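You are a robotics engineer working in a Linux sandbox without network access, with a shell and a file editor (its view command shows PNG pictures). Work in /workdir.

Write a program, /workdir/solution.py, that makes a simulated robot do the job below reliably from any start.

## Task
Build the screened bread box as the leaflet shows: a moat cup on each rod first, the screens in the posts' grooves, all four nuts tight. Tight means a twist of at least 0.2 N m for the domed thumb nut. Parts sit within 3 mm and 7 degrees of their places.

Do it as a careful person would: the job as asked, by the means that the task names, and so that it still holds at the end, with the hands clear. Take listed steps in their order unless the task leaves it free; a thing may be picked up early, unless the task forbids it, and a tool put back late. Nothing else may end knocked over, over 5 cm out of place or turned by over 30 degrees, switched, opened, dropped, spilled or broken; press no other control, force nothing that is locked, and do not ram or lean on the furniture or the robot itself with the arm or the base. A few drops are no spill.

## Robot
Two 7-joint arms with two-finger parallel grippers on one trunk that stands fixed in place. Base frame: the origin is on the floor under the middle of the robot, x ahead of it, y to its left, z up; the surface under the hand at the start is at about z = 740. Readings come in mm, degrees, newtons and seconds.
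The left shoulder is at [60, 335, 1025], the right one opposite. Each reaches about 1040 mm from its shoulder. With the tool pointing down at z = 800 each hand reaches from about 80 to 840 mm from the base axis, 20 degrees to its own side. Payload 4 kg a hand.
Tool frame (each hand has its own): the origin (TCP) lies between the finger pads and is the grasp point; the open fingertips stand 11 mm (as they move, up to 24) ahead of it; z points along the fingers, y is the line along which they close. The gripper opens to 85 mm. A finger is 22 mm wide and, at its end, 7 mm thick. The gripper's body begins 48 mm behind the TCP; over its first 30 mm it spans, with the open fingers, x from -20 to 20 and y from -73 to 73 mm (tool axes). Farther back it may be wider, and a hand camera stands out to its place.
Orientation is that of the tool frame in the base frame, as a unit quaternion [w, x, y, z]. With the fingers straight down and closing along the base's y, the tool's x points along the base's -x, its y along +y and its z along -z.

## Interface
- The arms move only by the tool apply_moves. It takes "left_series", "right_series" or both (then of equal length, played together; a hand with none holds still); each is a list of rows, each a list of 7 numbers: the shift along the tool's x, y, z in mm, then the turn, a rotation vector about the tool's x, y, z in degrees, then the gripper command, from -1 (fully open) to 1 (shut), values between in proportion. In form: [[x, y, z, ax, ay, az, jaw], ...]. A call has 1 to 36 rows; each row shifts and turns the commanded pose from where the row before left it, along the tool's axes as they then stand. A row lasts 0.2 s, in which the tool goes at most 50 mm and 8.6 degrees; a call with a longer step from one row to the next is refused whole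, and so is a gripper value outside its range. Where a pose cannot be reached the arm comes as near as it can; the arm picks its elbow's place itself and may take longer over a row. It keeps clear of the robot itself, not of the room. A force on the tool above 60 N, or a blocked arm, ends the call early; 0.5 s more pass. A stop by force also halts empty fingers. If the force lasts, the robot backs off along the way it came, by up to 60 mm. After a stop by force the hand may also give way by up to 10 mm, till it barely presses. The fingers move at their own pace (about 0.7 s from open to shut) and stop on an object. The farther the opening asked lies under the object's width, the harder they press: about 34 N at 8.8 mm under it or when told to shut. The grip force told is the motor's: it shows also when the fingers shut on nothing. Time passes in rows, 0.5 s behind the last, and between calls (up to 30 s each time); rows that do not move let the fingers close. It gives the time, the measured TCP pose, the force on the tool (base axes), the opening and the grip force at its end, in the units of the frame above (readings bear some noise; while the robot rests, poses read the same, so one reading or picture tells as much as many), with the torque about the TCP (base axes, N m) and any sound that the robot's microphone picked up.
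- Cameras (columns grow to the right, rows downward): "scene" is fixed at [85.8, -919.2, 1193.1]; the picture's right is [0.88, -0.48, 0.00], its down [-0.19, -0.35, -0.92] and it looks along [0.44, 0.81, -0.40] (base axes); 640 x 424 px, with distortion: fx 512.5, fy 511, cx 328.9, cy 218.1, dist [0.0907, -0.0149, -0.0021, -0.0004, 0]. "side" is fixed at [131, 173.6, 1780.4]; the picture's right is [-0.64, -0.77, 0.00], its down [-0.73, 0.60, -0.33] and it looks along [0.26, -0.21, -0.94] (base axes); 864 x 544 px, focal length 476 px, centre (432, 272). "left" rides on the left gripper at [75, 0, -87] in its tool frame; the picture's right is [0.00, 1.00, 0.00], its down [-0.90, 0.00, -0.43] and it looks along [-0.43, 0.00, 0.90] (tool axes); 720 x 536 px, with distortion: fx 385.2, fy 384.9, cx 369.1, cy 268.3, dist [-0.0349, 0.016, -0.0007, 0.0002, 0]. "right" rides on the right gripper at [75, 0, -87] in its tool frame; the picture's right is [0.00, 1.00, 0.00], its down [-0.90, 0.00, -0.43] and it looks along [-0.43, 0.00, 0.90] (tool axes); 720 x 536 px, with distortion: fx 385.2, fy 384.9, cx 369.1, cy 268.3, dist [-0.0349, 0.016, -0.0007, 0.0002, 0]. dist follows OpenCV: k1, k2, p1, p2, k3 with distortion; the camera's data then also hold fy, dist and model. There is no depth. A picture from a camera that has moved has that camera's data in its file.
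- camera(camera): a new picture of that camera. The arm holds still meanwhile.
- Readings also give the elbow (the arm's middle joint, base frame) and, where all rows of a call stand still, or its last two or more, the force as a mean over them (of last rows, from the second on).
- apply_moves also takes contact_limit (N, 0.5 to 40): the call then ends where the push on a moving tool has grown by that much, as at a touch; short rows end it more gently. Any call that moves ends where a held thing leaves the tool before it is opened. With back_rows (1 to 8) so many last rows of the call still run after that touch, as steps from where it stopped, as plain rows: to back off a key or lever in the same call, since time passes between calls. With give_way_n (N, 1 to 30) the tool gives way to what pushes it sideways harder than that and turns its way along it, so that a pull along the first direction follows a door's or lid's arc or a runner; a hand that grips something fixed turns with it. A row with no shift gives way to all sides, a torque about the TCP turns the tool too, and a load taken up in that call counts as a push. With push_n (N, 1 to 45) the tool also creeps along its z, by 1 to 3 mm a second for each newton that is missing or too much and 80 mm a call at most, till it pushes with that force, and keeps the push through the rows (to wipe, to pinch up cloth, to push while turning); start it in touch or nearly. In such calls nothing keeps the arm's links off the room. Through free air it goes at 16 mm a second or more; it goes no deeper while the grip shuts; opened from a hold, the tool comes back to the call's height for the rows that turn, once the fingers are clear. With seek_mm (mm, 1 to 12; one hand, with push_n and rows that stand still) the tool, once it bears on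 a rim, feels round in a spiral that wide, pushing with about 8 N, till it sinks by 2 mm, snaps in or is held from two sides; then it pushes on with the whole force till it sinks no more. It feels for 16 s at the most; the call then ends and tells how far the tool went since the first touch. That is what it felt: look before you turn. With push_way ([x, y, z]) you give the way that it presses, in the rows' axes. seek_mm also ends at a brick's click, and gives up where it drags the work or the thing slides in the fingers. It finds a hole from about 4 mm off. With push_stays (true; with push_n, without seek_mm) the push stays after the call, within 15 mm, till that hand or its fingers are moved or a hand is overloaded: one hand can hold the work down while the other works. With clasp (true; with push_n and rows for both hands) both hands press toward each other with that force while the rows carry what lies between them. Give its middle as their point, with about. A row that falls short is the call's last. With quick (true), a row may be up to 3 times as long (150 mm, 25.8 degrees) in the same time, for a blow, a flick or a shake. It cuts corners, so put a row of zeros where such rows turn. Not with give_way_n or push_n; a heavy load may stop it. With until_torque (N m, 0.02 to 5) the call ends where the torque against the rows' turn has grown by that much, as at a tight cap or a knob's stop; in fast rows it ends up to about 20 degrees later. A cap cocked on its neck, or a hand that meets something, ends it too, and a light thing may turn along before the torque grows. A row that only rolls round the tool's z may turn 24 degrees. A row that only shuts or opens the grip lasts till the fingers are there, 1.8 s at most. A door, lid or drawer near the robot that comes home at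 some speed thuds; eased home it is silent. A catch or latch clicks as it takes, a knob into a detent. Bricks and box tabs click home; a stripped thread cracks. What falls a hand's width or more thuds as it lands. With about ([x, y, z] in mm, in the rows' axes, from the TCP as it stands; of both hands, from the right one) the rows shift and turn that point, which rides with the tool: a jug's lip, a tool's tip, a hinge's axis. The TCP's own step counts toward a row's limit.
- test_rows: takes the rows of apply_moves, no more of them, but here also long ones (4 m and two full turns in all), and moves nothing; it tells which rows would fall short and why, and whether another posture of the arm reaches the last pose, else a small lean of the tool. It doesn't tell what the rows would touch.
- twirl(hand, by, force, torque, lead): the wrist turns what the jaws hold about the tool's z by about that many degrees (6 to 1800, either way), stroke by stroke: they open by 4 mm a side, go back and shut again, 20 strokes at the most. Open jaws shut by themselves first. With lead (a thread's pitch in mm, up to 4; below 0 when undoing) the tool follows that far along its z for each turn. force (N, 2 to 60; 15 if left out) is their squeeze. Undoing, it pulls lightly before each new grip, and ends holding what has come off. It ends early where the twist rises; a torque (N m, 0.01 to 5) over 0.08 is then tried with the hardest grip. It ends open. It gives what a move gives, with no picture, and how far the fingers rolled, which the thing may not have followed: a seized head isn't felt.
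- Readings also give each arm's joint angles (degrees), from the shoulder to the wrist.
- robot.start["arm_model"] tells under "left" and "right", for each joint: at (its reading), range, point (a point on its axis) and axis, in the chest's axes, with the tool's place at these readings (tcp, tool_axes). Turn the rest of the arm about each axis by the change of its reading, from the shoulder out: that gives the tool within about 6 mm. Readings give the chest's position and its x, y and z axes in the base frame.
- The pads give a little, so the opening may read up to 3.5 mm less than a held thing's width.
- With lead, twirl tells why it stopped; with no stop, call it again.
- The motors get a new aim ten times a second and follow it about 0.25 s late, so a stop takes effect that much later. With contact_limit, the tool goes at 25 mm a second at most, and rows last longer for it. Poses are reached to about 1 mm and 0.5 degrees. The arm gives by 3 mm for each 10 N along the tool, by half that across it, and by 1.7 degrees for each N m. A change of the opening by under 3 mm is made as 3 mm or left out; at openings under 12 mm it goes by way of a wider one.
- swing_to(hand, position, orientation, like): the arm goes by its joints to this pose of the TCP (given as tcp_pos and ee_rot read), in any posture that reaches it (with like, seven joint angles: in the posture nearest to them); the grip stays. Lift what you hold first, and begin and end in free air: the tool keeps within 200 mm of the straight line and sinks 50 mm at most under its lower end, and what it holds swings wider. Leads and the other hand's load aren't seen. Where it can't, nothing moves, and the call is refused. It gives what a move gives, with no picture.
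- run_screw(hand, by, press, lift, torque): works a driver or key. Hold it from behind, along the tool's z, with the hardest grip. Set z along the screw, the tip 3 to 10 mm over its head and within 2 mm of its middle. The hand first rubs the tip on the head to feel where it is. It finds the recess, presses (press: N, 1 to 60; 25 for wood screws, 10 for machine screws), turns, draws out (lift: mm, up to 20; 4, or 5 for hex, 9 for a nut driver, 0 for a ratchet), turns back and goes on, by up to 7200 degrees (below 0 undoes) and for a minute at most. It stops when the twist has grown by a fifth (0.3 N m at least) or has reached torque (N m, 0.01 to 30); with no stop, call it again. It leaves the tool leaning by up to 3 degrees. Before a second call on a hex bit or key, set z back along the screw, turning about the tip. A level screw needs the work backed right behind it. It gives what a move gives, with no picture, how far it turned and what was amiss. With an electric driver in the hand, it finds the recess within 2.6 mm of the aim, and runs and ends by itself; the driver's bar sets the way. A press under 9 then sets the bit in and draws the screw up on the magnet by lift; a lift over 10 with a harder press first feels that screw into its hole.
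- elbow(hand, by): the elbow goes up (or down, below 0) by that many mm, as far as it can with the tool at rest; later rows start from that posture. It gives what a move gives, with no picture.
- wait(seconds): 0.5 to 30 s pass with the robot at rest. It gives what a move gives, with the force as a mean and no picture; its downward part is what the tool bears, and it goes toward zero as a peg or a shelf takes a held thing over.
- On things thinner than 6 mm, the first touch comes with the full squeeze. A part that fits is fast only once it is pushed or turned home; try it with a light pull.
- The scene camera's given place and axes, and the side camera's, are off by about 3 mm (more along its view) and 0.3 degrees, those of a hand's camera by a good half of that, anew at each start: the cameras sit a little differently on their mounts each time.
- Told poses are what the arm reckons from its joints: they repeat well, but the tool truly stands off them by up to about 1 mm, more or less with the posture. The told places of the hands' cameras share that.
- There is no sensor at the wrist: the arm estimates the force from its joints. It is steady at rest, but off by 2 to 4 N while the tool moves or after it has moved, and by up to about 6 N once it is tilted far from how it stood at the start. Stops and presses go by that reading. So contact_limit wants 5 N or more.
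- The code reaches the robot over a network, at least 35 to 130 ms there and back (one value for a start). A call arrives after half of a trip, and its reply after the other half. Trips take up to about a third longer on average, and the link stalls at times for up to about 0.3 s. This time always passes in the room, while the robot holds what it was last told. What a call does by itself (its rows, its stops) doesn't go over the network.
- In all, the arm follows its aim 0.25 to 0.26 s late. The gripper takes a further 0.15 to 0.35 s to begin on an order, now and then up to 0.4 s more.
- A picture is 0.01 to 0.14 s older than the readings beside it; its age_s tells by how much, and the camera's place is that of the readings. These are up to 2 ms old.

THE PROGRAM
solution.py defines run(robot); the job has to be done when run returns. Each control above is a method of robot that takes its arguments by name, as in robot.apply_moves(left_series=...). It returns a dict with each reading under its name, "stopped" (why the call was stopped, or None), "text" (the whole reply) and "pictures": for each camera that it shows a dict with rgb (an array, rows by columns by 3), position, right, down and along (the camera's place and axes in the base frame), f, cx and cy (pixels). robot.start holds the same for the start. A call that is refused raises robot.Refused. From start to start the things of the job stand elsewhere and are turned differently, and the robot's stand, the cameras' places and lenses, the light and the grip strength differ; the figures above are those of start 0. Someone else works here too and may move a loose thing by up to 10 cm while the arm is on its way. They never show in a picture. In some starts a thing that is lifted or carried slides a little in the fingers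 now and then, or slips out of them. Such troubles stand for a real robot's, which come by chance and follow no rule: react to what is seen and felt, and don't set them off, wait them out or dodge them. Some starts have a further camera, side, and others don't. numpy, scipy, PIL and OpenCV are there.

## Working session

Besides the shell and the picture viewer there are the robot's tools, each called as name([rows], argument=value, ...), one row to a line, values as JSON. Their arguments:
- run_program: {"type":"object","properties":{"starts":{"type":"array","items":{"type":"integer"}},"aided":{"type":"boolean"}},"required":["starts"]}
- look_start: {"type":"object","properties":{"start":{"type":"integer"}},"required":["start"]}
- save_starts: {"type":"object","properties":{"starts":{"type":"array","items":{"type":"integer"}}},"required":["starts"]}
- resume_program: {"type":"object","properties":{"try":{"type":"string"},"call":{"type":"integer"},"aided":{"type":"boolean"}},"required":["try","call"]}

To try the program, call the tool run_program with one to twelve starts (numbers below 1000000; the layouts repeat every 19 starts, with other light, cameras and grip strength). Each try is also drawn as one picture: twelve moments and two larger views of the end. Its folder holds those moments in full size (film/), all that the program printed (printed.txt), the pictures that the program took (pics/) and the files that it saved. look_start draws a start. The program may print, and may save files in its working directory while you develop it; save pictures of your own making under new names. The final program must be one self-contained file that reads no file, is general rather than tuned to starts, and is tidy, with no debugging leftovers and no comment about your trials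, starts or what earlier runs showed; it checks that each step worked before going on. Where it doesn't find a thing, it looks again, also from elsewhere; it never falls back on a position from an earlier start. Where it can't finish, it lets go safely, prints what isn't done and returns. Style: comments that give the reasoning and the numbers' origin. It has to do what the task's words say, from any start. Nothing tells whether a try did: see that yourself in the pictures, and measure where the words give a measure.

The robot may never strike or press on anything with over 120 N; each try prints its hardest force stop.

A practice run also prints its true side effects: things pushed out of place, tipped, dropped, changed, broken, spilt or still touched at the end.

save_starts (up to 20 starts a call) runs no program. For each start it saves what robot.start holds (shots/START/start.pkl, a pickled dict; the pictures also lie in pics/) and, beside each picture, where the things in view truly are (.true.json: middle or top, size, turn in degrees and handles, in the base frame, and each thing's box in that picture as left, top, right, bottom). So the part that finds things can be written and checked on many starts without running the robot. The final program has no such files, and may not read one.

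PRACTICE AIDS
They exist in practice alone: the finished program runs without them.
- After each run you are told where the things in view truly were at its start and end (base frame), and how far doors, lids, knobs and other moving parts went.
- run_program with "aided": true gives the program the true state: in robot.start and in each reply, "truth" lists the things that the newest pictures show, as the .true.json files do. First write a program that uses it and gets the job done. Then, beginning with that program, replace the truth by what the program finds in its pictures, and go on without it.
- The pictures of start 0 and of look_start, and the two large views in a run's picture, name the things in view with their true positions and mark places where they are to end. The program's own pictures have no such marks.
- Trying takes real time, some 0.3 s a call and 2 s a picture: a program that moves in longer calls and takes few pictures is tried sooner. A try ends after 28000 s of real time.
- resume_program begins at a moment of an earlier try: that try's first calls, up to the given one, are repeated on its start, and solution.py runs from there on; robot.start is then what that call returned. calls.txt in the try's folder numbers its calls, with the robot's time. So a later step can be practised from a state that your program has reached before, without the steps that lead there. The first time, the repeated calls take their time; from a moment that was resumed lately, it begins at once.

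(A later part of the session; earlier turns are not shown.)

```bash
cd /workdir && ls && cat base.py && cat rec.py && cat lib_dev.py && cat kin_test.py && cat solution.py | head -80
```

```text
base.py
kin_test.py
lib_dev.py
mont.py
pics
rec.py
runs
shots
solution.py
start0
truths.txt
v1.png
v2.png
import numpy as np, cv2
from scipy.spatial.transform import Rotation as Rot
np.set_printoptions(suppress=True,linewidth=200)
def quat_R(q): return Rot.from_quat([q[1],q[2],q[3],q[0]]).as_matrix()
def R_quat(R):
    q=Rot.from_matrix(R).as_quat(); return [float(x) for x in (q[3],q[0],q[1],q[2])]
DOWN=np.diag([-1.,1.,-1.])
def Rz(a): return Rot.from_euler('z',a,degrees=True).as_matrix()
def Ry(a): return Rot.from_euler('y',a,degrees=True).as_matrix()
def Rx(a): return Rot.from_euler('x',a,degrees=True).as_matrix()
def down(yaw=0,pitch=0): return Rz(yaw)@Ry(-pitch)@DOWN
CAM=np.array([75.,0,-87]); ALONG=np.array([-0.4309,0,0.9024])
def T(r,name):
    for t in r.get('truth',[]):
        if name in t['name']: print('   ',t['name'],t['centre'],t['yaw'],t['tilt'],t['foot_top_z'])
class Bot:
    def __init__(s,robot):
        s.r=robot; s.last=robot.start; s.jaw={h:1-2*s.last[h+'_width']/85.1 if s.last[h+'_grasp_force']<5 else 1 for h in('left','right')}
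        s.cmd={h:s.pose(h) for h in s.jaw}
    def pose(s,h): return np.array(s.last[h+'_tcp_pos'],float),quat_R(s.last[h+'_ee_rot'])
    def rows(s,h,p,R,jaw,step=45,ang=8):
        p0,R0=s.cmd[h]; p=np.array(p,float)
        rv=Rot.from_matrix(R0.T@R).as_rotvec(degrees=True)
        n=int(max(1,np.ceil(np.linalg.norm(p-p0)/step),np.ceil(np.linalg.norm(rv)/ang)))
        out=[];Rc=R0
        for i in range(n):
            out.append([*(Rc.T@(p-p0)/n),*(rv/n),np.clip(jaw,-1,1)]); Rc=Rc@Rot.from_rotvec(rv/n,degrees=True).as_matrix()
        return [[float(x) for x in r] for r in out]
    def go(s,h,p=None,R=None,w=None,step=45,ang=8,extra=0,**kw):
        if R is None: R=s.cmd[h][1]
        if p is None: p=s.cmd[h][0]
        if w is not None: s.jaw[h]=1-2*w/85
        rows=s.rows(h,p,R,s.jaw[h],step,ang)
        rows+=[[0]*6+[rows[-1][6]]]*extra
        s.cmd[h]=(np.array(p,float),R)
        for i in range(0,len(rows),36):
            s.last=s.r.apply_moves(**{h+'_series':rows[i:i+36]},**kw)
            if s.last['stopped']: print('STOP',s.last['stopped']); s.cmd[h]=s.pose(h); break
        s.say(h,p,R)
        return s.last
    def say(s,h,p,R):
        q,Q=s.pose(h)
        print(h[0],np.round(p,1),'e',np.round(q-p,1),np.round(Rot.from_matrix(Q@R.T).as_rotvec(degrees=True),2),'F',s.last[h+'_force'],'w',s.last[h+'_width'],'J',[round(x) for x in s.last[h+'_joint angles']])
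    def swing(s,h,p,R,like=None):
        kw={} if like is None else {'like':like}
        s.last=s.r.swing_to(hand=h,position=[float(x) for x in p],orientation=R_quat(R),**kw)
        s.cmd[h]=(np.array(p,float),R); s.say(h,p,R); print(s.last['stopped'],s.last['clock'])
    def look(s,h,target,dist,yaw=0,pitch=0):
        R=down(yaw,pitch)
        p=np.array(target,float)-R@(CAM+ALONG*dist)
        s.go(h,p,R)
        return s.r.camera(camera=h)

# ---- development recorder (not part of the final program) ----
import pickle as _pk
class _Rec:
    def __init__(s,r):
        s._r=r; s.start=r.start; s.Refused=r.Refused; s.log=[('start',{},s._slim(r.start))]
    def _slim(s,d):
        d=dict(d); d['pictures']={c:{k:v for k,v in p.items() if k!='rgb'} for c,p in d.get('pictures',{}).items()}; return d
    def __getattr__(s,n):
        f=getattr(s._r,n)
        def g(*a,**k):
            try: r=f(*a,**k)
            except s.Refused as e:
                s.log.append((n,k,{'refused':str(e)})); raise
            s.log.append((n,k,s._slim(r))); return r
        return g
_run=run
def run(robot):
    r=_Rec(robot)
    try: _run(r)
    finally: _pk.dump(r.log,open('log.pkl','wb'))
import json,pickle,glob,numpy as np
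def truth(s):
    T={}
    for f in sorted(glob.glob(f'/workdir/shots/{s}/pics/*.true.json')):
        for t in json.load(open(f))['things']:
            T[(t['name'],tuple(t['centre']))]=t
    return [T[k] for k in sorted(T)]
def start(s): return pickle.load(open(f'/workdir/shots/{s}/start.pkl','rb'))
import cv2
def load(path):
    path=path.replace('.png','')
    p=json.load(open(path+'.json'))
    for k in('position','right','down','along','dist'):
        if k in p: p[k]=np.array(p[k],float)
    p['rgb']=cv2.imread(path+'.png')[:,:,::-1].copy()
    return p
def proj(p,X):
    X=np.asarray(X,float); d=X-p['position']
    z=d@p['along']; x=d@p['right']/z; y=d@p['down']/z
    k1,k2,p1,p2,k3=p.get('dist',[0]*5)
    r2=x*x+y*y; k=1+r2*(k1+r2*(k2+r2*k3))
    xd=x*k+2*p1*x*y+p2*(r2+2*x*x); yd=y*k+p1*(r2+2*y*y)+2*p2*x*y
    return np.stack([p['f']*xd+p['cx'],p.get('fy',p['f'])*yd+p['cy']],-1)
def ortho(p,c,half,res,yaw=0,grid=None,U=None,V=None):
    hx,hy=(half,half) if np.isscalar(half) else half
    a=np.radians(yaw)
    if U is None: U=np.array([np.cos(a),np.sin(a),0]); V=np.array([np.sin(a),-np.cos(a),0])
    u=np.arange(-hx,hx+1e-6,1/res); v=np.arange(-hy,hy+1e-6,1/res)
    X=np.array(c,float)+u[None,:,None]*np.array(U)+v[:,None,None]*np.array(V)
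    uv=proj(p,X).astype(np.float32)
    im=cv2.remap(p['rgb'][:,:,::-1],uv[...,0],uv[...,1],cv2.INTER_CUBIC)
    if grid:
        ov=im.copy()
        for g in np.arange(-(hx//grid)*grid,hx+1e-6,grid): cv2.line(ov,(int(round((g+hx)*res)),0),(int(round((g+hx)*res)),9999),(0,255,255) if g else (0,0,255),1)
        for g in np.arange(-(hy//grid)*grid,hy+1e-6,grid): cv2.line(ov,(0,int(round((g+hy)*res))),(9999,int(round((g+hy)*res))),(0,255,255) if g else (0,0,255),1)
        im=cv2.addWeighted(im,.7,ov,.3,0)
    return im
def ray(p,uv):
    K=np.array([[p['f'],0,p['cx']],[0,p.get('fy',p['f']),p['cy']],[0,0,1]])
    x,y=cv2.undistortPoints(np.array([[uv]],float),K,np.array(p.get('dist',[0]*5),float))[0,0]
    d=x*p['right']+y*p['down']+p['along']; return d/np.linalg.norm(d)
def onz(p,uv,z):
    d=ray(p,uv); return p['position']+d*(z-p['position'][2])/d[2]
def tri(*obs):
    A=np.zeros((3,3));b=np.zeros(3)
    for p,uv in obs:
        d=ray(p,uv);M=np.eye(3)-np.outer(d,d);A+=M;b+=M@p['position']
    return np.linalg.solve(A,b)
from base import *
from lib_dev import start
import re,sys
class Kin:
    def __init__(s,m,chest):
        s.at=np.array(m['at']); s.pt=np.array(m['point'])+chest; s.ax=np.array(m['axis']); s.ax/=np.linalg.norm(s.ax,axis=1)[:,None]
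        s.tcp=np.array(m['tcp'])+chest; s.R=np.array(m['tool_axes']).T; s.rng=np.array(m['range'])
    def fk(s,q):
        R=np.eye(3);t=np.zeros(3);P=[];A=[]
        for i in range(7):
            P.append(R@s.pt[i]+t);A.append(R@s.ax[i])
            r=Rot.from_rotvec(s.ax[i]*np.radians(q[i]-s.at[i])).as_matrix()
            t=t+R@(s.pt[i]-r@s.pt[i]); R=R@r
        p=R@s.tcp+t;P=np.array(P);A=np.array(A)
        J=np.vstack([np.cross(A,p-P).T,A.T])
        return p,R@s.R,J,P
    def follow(s,q,p1,R1,n=40):
        p0,R0,_,_=s.fk(q); rv=Rot.from_matrix(R1@R0.T).as_rotvec(); q=np.array(q,float)
        for k in list(range(1,n+1))+[n,n]:
            p,R,J,_=s.fk(q)
            e=np.r_[p0+(p1-p0)*k/n-p,Rot.from_matrix(Rot.from_rotvec(rv*k/n).as_matrix()@R0@R.T).as_rotvec()]
            q+=np.degrees(np.linalg.pinv(J)@e)
        return q
d=start(0)
K={h:Kin(d['arm_model'][h],np.array(d['chest position'])) for h in('left','right')}
for run in ('003_start0','005_start0'):
    last={h:np.array(d[h+'_joint angles']) for h in K}
    for l in open(f'runs/{run}/printed.txt'):
        m=re.match(r'(left|right) \[(.*?)\] err \[(.*?)\].* J (\[.*\]) t',l)
        if not m: continue
        h=m[1];p=np.array(m[2].split(),float)+np.array(m[3].split(),float);q=np.array(eval(m[4]))
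        pf,R,_,_=K[h].fk(q)
        qq=K[h].follow(last[h],pf,R)
        print(h,np.round(pf-p,1),q,np.round(qq-q))
        last[h]=q
import numpy as np, cv2
from scipy.spatial.transform import Rotation as Rot
np.set_printoptions(suppress=True,linewidth=200)
def quat_R(q): return Rot.from_quat([q[1],q[2],q[3],q[0]]).as_matrix()
def R_quat(R):
    q=Rot.from_matrix(R).as_quat(); return [float(x) for x in (q[3],q[0],q[1],q[2])]
DOWN=np.diag([-1.,1.,-1.])
def Rz(a): return Rot.from_euler('z',a,degrees=True).as_matrix()
def Ry(a): return Rot.from_euler('y',a,degrees=True).as_matrix()
def Rx(a): return Rot.from_euler('x',a,degrees=True).as_matrix()
def down(yaw=0,pitch=0): return Rz(yaw)@Ry(-pitch)@DOWN
CAM=np.array([75.,0,-87]); ALONG=np.array([-0.4309,0,0.9024])
def T(r,name):
    for t in r.get('truth',[]):
        if name in t['name']: print('   ',t['name'],t['centre'],t['yaw'],t['tilt'],t['foot_top_z'])
class Bot:
    def __init__(s,robot):
        s.r=robot; s.last=robot.start; s.jaw={h:1-2*s.last[h+'_width']/85.1 if s.last[h+'_grasp_force']<5 else 1 for h in('left','right')}
        s.cmd={h:s.pose(h) for h in s.jaw}
    def pose(s,h): return np.array(s.last[h+'_tcp_pos'],float),quat_R(s.last[h+'_ee_rot'])
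    def rows(s,h,p,R,jaw,step=45,ang=8):
        p0,R0=s.cmd[h]; p=np.array(p,float)
        rv=Rot.from_matrix(R0.T@R).as_rotvec(degrees=True)
        n=int(max(1,np.ceil(np.linalg.norm(p-p0)/step),np.ceil(np.linalg.norm(rv)/ang)))
        out=[];Rc=R0
        for i in range(n):
            out.append([*(Rc.T@(p-p0)/n),*(rv/n),np.clip(jaw,-1,1)]); Rc=Rc@Rot.from_rotvec(rv/n,degrees=True).as_matrix()
        return [[float(x) for x in r] for r in out]
    def go(s,h,p=None,R=None,w=None,step=45,ang=8,extra=0,**kw):
        if R is None: R=s.cmd[h][1]
        if p is None: p=s.cmd[h][0]
        if w is not None: s.jaw[h]=1-2*w/85
        rows=s.rows(h,p,R,s.jaw[h],step,ang)
        rows+=[[0]*6+[rows[-1][6]]]*extra
        s.cmd[h]=(np.array(p,float),R)
        for i in range(0,len(rows),36):
            s.last=s.r.apply_moves(**{h+'_series':rows[i:i+36]},**kw)
            if s.last['stopped']: print('STOP',s.last['stopped']); s.cmd[h]=s.pose(h); break
        s.say(h,p,R)
        return s.last
    def say(s,h,p,R):
        q,Q=s.pose(h)
        print(h[0],np.round(p,1),'e',np.round(q-p,1),np.round(Rot.from_matrix(Q@R.T).as_rotvec(degrees=True),2),'F',s.last[h+'_force'],'w',s.last[h+'_width'],'J',[round(x) for x in s.last[h+'_joint angles']])
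    def swing(s,h,p,R,like=None):
        kw={} if like is None else {'like':like}
        s.last=s.r.swing_to(hand=h,position=[float(x) for x in p],orientation=R_quat(R),**kw)
        s.cmd[h]=(np.array(p,float),R); s.say(h,p,R); print(s.last['stopped'],s.last['clock'])
    def look(s,h,target,dist,yaw=0,pitch=0):
        R=down(yaw,pitch)
        p=np.array(target,float)-R@(CAM+ALONG*dist)
        s.go(h,p,R)
        return s.r.camera(camera=h)
def run(robot):
    b=Bot(robot)
    def view(h,c,yaw,pitch):
        R=down(yaw,pitch); b.go(h,np.array(c,float)-R@CAM,R); robot.camera(camera=h)
    b.go('right',[400,-480,1080]); b.go('left',[400,400,1080])
    for h,s in (('left',1),('right',-1)):
        view(h,[400,s*330,1150],0,-10)
        view(h,[400,s*60,1150],0,-10)
        view(h,[450,s*20,1120],s*80,0)
        view(h,[560,s*60,1160],s*170,-25)
        view(h,[560,s*330,1160],s*180,-25)
        view(h,[500,s*400,1120],s*260,0)
        b.go(h,[400,s*450,1080],down(s*180))

# ---- development recorder (not part of the final program) ----
import pickle as _pk
class _Rec:
    def __init__(s,r):
        s._r=r; s.start=r.start; s.Refused=r.Refused; s.log=[('start',{},s._slim(r.start))]
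    def _slim(s,d):
        d=dict(d); d['pictures']={c:{k:v for k,v in p.items() if k!='rgb'} for c,p in d.get('pictures',{}).items()}; return d
    def __getattr__(s,n):
        f=getattr(s._r,n)
        def g(*a,**k):
            try: r=f(*a,**k)
            except s.Refused as e:
                s.log.append((n,k,{'refused':str(e)})); raise
            s.log.append((n,k,s._slim(r))); return r
```

```bash
cd /workdir && ls runs runs/007_start0 runs/007_start0/pics && head -c 5000 truths.txt && cat start0/pics/000_left.json
```

```text
runs:
002_start0
003_start0
004_start0
005_start0
006_start0
007_start0
007_start1
007_start12
007_start4

runs/007_start0:
calls.txt
film
film.png
log.pkl
pics
printed.txt
solution.py

runs/007_start0/pics:
000_left.json
000_left.png
000_right.json
000_right.png
000_scene.json
000_scene.png
000_side.json
000_side.png
005_left.json
005_left.png
007_left.json
007_left.png
010_left.json
010_left.png
012_left.json
012_left.png
015_left.json
015_left.png
017_left.json
017_left.png
021_right.json
021_right.png
023_right.json
023_right.png
026_right.json
026_right.png
028_right.json
028_right.png
031_right.json
031_right.png
033_right.json
033_right.png
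--- 0 ['scene', 'right', 'left', 'side'] [518.6, 163.0, 983.9] [464.2, -283.2, 1050.8] [0.1, 0.1, 1024.8] [  85.8 -919.2 1193.1]
    bread box plinth [510.0, -40.0, 831.0] [236.0, 196.0, 181.0] -90.0 
    domed thumb nut [348.0, -10.0, 750.0] [26.0, 25.0, 20.0] -51.0 
    green roof board [501.0, -295.0, 769.0] [211.0, 171.0, 14.0] -81.0 
    grooved post [315.0, -335.0, 792.0] [22.0, 22.0, 105.0] 7.0 
    grooved post [354.0, -276.0, 792.0] [22.0, 22.0, 105.0] 65.0 
    grooved post [371.0, -141.0, 792.0] [22.0, 22.0, 105.0] -62.0 
    grooved post [504.0, -446.0, 792.0] [22.0, 22.0, 105.0] -178.0 
    long fly screen [350.0, 254.0, 798.0] [166.0, 6.0, 104.0] -105.0 
    long fly screen [383.0, 245.0, 798.0] [166.0, 6.0, 104.0] -105.0 
    moat cup [285.0, -281.0, 756.0] [46.0, 46.0, 32.0] -95.0 
    moat cup [293.0, -211.0, 756.0] [46.0, 46.0, 32.0] -91.0 
    moat cup [300.0, -391.0, 756.0] [46.0, 46.0, 32.0] -90.0 
    moat cup [355.0, -477.0, 756.0] [46.0, 46.0, 32.0] 70.0 
    rimmed floor board [541.0, 231.0, 768.0] [211.0, 171.0, 13.0] -94.0 
    short fly screen [284.0, 271.0, 798.0] [126.0, 6.0, 104.0] -105.0 
    short fly screen [317.0, 263.0, 798.0] [126.0, 6.0, 104.0] -105.0 
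--- 1 ['scene', 'right', 'left', 'side'] [535.7, 89.7, 1020.1] [556.8, -464.4, 995.7] [-0.1, -0.2, 1024.8] [ 131.6  755.7 1229.3]
    bread box plinth [503.0, -88.0, 831.0] [236.0, 196.0, 181.0] -100.0 
    domed thumb nut [266.0, -27.0, 750.0] [26.0, 25.0, 20.0] 69.0 
    green roof board [528.0, -383.0, 769.0] [211.0, 171.0, 14.0] -104.0 
    grooved post [274.0, -175.0, 792.0] [22.0, 22.0, 105.0] -64.0 
    grooved post [368.0, -345.0, 792.0] [22.0, 22.0, 105.0] 3.0 
    grooved post [390.0, -279.0, 792.0] [22.0, 22.0, 105.0] 71.0 
    grooved post [391.0, -507.0, 792.0] [22.0, 22.0, 105.0] 178.0 
    long fly screen [339.0, 203.0, 798.0] [166.0, 6.0, 104.0] -94.0 
    long fly screen [373.0, 201.0, 798.0] [166.0, 6.0, 104.0] -94.0 
    moat cup [266.0, -343.0, 756.0] [46.0, 46.0, 32.0] -91.0 
    moat cup [279.0, -257.0, 756.0] [46.0, 46.0, 32.0] -101.0 
    moat cup [280.0, -526.0, 756.0] [46.0, 46.0, 32.0] -54.0 
    moat cup [304.0, -418.0, 756.0] [46.0, 46.0, 32.0] -94.0 
    rimmed floor board [516.0, 186.0, 768.0] [211.0, 171.0, 13.0] -88.0 
    short fly screen [271.0, 207.0, 798.0] [126.0, 6.0, 104.0] -94.0 
    short fly screen [305.0, 205.0, 798.0] [126.0, 6.0, 104.0] -94.0 
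--- 2 ['scene', 'right', 'left', 'side'] [419.8, 187.0, 1071.4] [513.3, -178.2, 1040.7] [-0.1, -0.0, 1024.9] [ 271.6 -902.1 1249.9]
    bread box plinth [536.0, -7.0, 831.0] [236.0, 196.0, 181.0] -91.0 
    domed thumb nut [382.0, 70.0, 750.0] [26.0, 25.0, 20.0] 30.0 
    green roof board [555.0, -268.0, 769.0] [211.0, 171.0, 14.0] -93.0 
    grooved post [400.0, -356.0, 792.0] [22.0, 22.0, 105.0] 172.0 
    grooved post [414.0, -233.0, 792.0] [22.0, 22.0, 105.0] 94.0 
    grooved post [419.0, -192.0, 792.0] [22.0, 22.0, 105.0] -112.0 
    grooved post [434.0, -310.0, 792.0] [22.0, 22.0, 105.0] 8.0 
    long fly screen [395.0, 320.0, 798.0] [166.0, 6.0, 104.0] -57.0 
    long fly screen [423.0, 339.0, 798.0] [166.0, 6.0, 104.0] -57.0 
    moat cup [321.0, -106.0, 756.0] [46.0, 46.0, 32.0] -65.0 
    moat cup [331.0, -298.0, 756.0] [46.0, 46.0, 32.0] -117.0 
    moat cup [340.0, -426.0, 756.0] [46.0, 46.0, 32.0] -66.0 
    moat cup [355.0, -196.0, 756.0] [46.0, 46.0, 32.0] -62.0 
    rimmed floor board [578.0, 238.0, 768.0] [211.0, 171.0, 13.0] -87.0 
    short fly screen [338.0, 283.0, 798.0] [126.0, 6.0, 104.0] -57.0 
    short fly screen [366.0, 302.0, 798.0] [126.0, 6.0, 104.0] -57.0 
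--- 3 ['scene', 'right', 'left', 'side'] [453.0, 78.2, 1054.6] [482.7, -251.1, 1028.2] [-0.1, -0.0, 1024.8] [ 230.4 -966.5 1110.9]
    bread box plinth [571.0, -56.0, 831.0] [236.0, 196.0, 181.0] -91.0 
    domed thumb nut [387.0, 5.0, 750.0] [26.0, 25.0, 20.0] -47.0 
    green roof board [590.0, -305.0, 769.0] [211.0, 171.0, 14.0] -86.0 
    grooved post [336.0, -167.0, 792.0] [22.0, 22.0, 105.0] 99.0 
    grooved post [424.0, -276.0, 792.0] [22.0, 22.0, 105.0] 10.0 
    grooved post [432.0, -417.0, 792.0] [22.0, 22.0, 105.0] -156.0 
    grooved post [468.0, -277.0, 792.0] [22.0, 22.0, 105.0] -92.0 
    long fly screen [391.0, 270.0, 798.0] [166.0, 6.0, 104.0] -89.0 
    long fly screen [425.0, 271.0, 798.0] [166.0, 6.0, 104.0] -89.0 
    moat cup [319.0, -391.0, 756.0] [46.0, 46.0, 32.0] -79.0 
    moat cup [359.0, -296.0, 756.0] [46.0, 46.0, 32.0] -86.0 
    moat cup [399.0, -157.0, 756.0] [46.0, 46.0, 32.0] 71.0 
    moat cup [519.0, -466.0, 756.0] [46.0, 46.0, 32.0] 162.0 
    rimmed floor board [579.0, 235.0, 768.0] [211.0, 171.0, 13.0] -79.0 
    short fly screen [323.0, 269.0, 798.0] [126.0, 6.0, 104.0] -89.0 
    short fly screen [357.0, 270.0, 798.0] [126.0, 6.0, 104.0] -89.0 
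--- 4 ['scene', 'right', 'left', 'side'] [513.4, 179.5, 984.0] [470.5, -272.8, 1004.0] [-0.3, -0.2, 1024.9] [  66.7 -768.9 1256.6]
    bread box plinth [616.0, 0.0, 831.0{"position": [442.4, 162.6, 1071.4], "right": [0.0001, 1.0, -0.0006], "down": [0.9025, 0.0001, 0.4309], "along": [0.4309, -0.0006, -0.9025], "f": 385.2, "cx": 369.1, "cy": 268.3, "fy": 384.9, "dist": [-0.0349, 0.016, -0.0007, 0.0002, 0], "model": "radial", "age_s": 0.029}
```

View /workdir/start0/pics/000_scene.png

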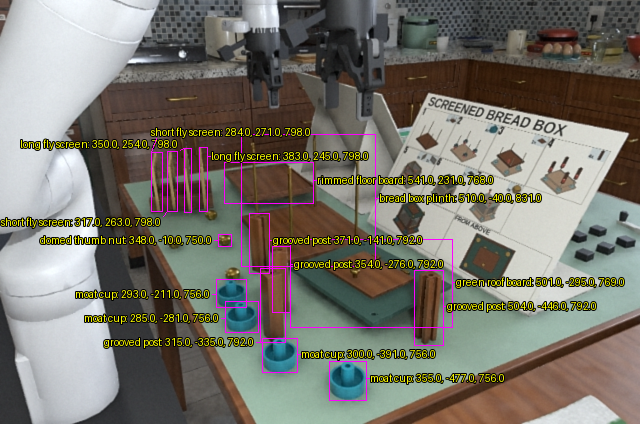

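```bash
cd /workdir && cat mont.py && python mont.py v1.png 3 0.75 runs/007_start0/pics/0{05,07,10,12,15,17}_left.png && python mont.py v2.png 3 0.75 runs/007_start0/pics/0{21,23,26,28,31,33}_right.png; python - <<'E'
import re
for blk in open('/workdir/truths.txt').read().split('--- ')[1:]:
    L=blk.split('\n'); n=L[0].split()[0]
    o=[]
    for l in L[1:]:
        for k in('plinth','roof','floor'):
            if k in l:
                m=re.search(r'\[(.*?)\] \[.*?\] (\S+)',l); c=[float(x) for x in m[1].split(',')]; o.append(f'{k} {c[0]:.0f},{c[1]:.0f} {m[2]}')
    print(n,o)
E
```

```text
import sys,cv2,numpy as np
# usage: mont.py out cols scale files...
out,cols,sc=sys.argv[1],int(sys.argv[2]),float(sys.argv[3])
ims=[]
for f in sys.argv[4:]:
    i=cv2.imread(f)
    i=cv2.resize(i,None,fx=sc,fy=sc,interpolation=cv2.INTER_CUBIC if sc>1 else cv2.INTER_AREA)
    cv2.putText(i,f.split('/')[-1],(5,18),0,0.6,(0,255,255),2); ims.append(i)
H=max(i.shape[0] for i in ims);W=max(i.shape[1] for i in ims)
rows=-(-len(ims)//cols)
M=np.zeros((rows*H,cols*W,3),np.uint8)
for k,i in enumerate(ims): M[k//cols*H:k//cols*H+i.shape[0],k%cols*W:k%cols*W+i.shape[1]]=i
cv2.imwrite(out,M)
0 ['plinth 510,-40 -90.0', 'roof 501,-295 -81.0', 'floor 541,231 -94.0']
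1 ['plinth 503,-88 -100.0', 'roof 528,-383 -104.0', 'floor 516,186 -88.0']
2 ['plinth 536,-7 -91.0', 'roof 555,-268 -93.0', 'floor 578,238 -87.0']
3 ['plinth 571,-56 -91.0', 'roof 590,-305 -86.0', 'floor 579,235 -79.0']
4 ['plinth 616,0 178.0', 'roof 621,-239 -95.0', 'floor 644,240 -93.0']
5 ['plinth 481,4 -88.0', 'roof 509,-278 -85.0', 'floor 520,293 -93.0']
6 ['plinth 549,-41 -99.0', 'roof 589,-325 -92.0', 'floor 604,227 -87.0']
7 ['plinth 571,53 179.0', 'roof 584,-201 -87.0', 'floor 574,319 -92.0']
8 ['plinth 605,60 -88.0', 'roof 597,-220 -83.0', 'floor 636,353 -78.0']
9 ['plinth 532,-6 -92.0', 'roof 560,-270 -82.0', 'floor 594,305 -87.0']
10 ['plinth 532,83 -179.0', 'roof 547,-191 -88.0', 'floor 568,313 -93.0']
11 ['plinth 475,10 -90.0', 'roof 511,-253 -98.0', 'floor 534,267 -88.0']
12 ['plinth 662,-1 -90.0', 'roof 694,-249 -89.0', 'floor 718,251 -92.0']
13 ['plinth 546,1 -88.0', 'roof 556,-250 -86.0', 'floor 588,294 -83.0']
14 ['plinth 556,-53 166.0', 'roof 566,-349 -77.0', 'floor 555,203 -91.0']
15 ['plinth 510,10 -76.0', 'roof 517,-281 -99.0', 'floor 542,303 -84.0']
16 ['plinth 600,-98 2.0', 'roof 609,-372 -103.0', 'floor 633,162 -95.0']
17 ['plinth 601,2 -86.0', 'roof 606,-270 -100.0', 'floor 646,287 -88.0']
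18 ['plinth 434,-51 -91.0', 'roof 501,-318 -81.0', 'floor 540,225 -104.0']
```

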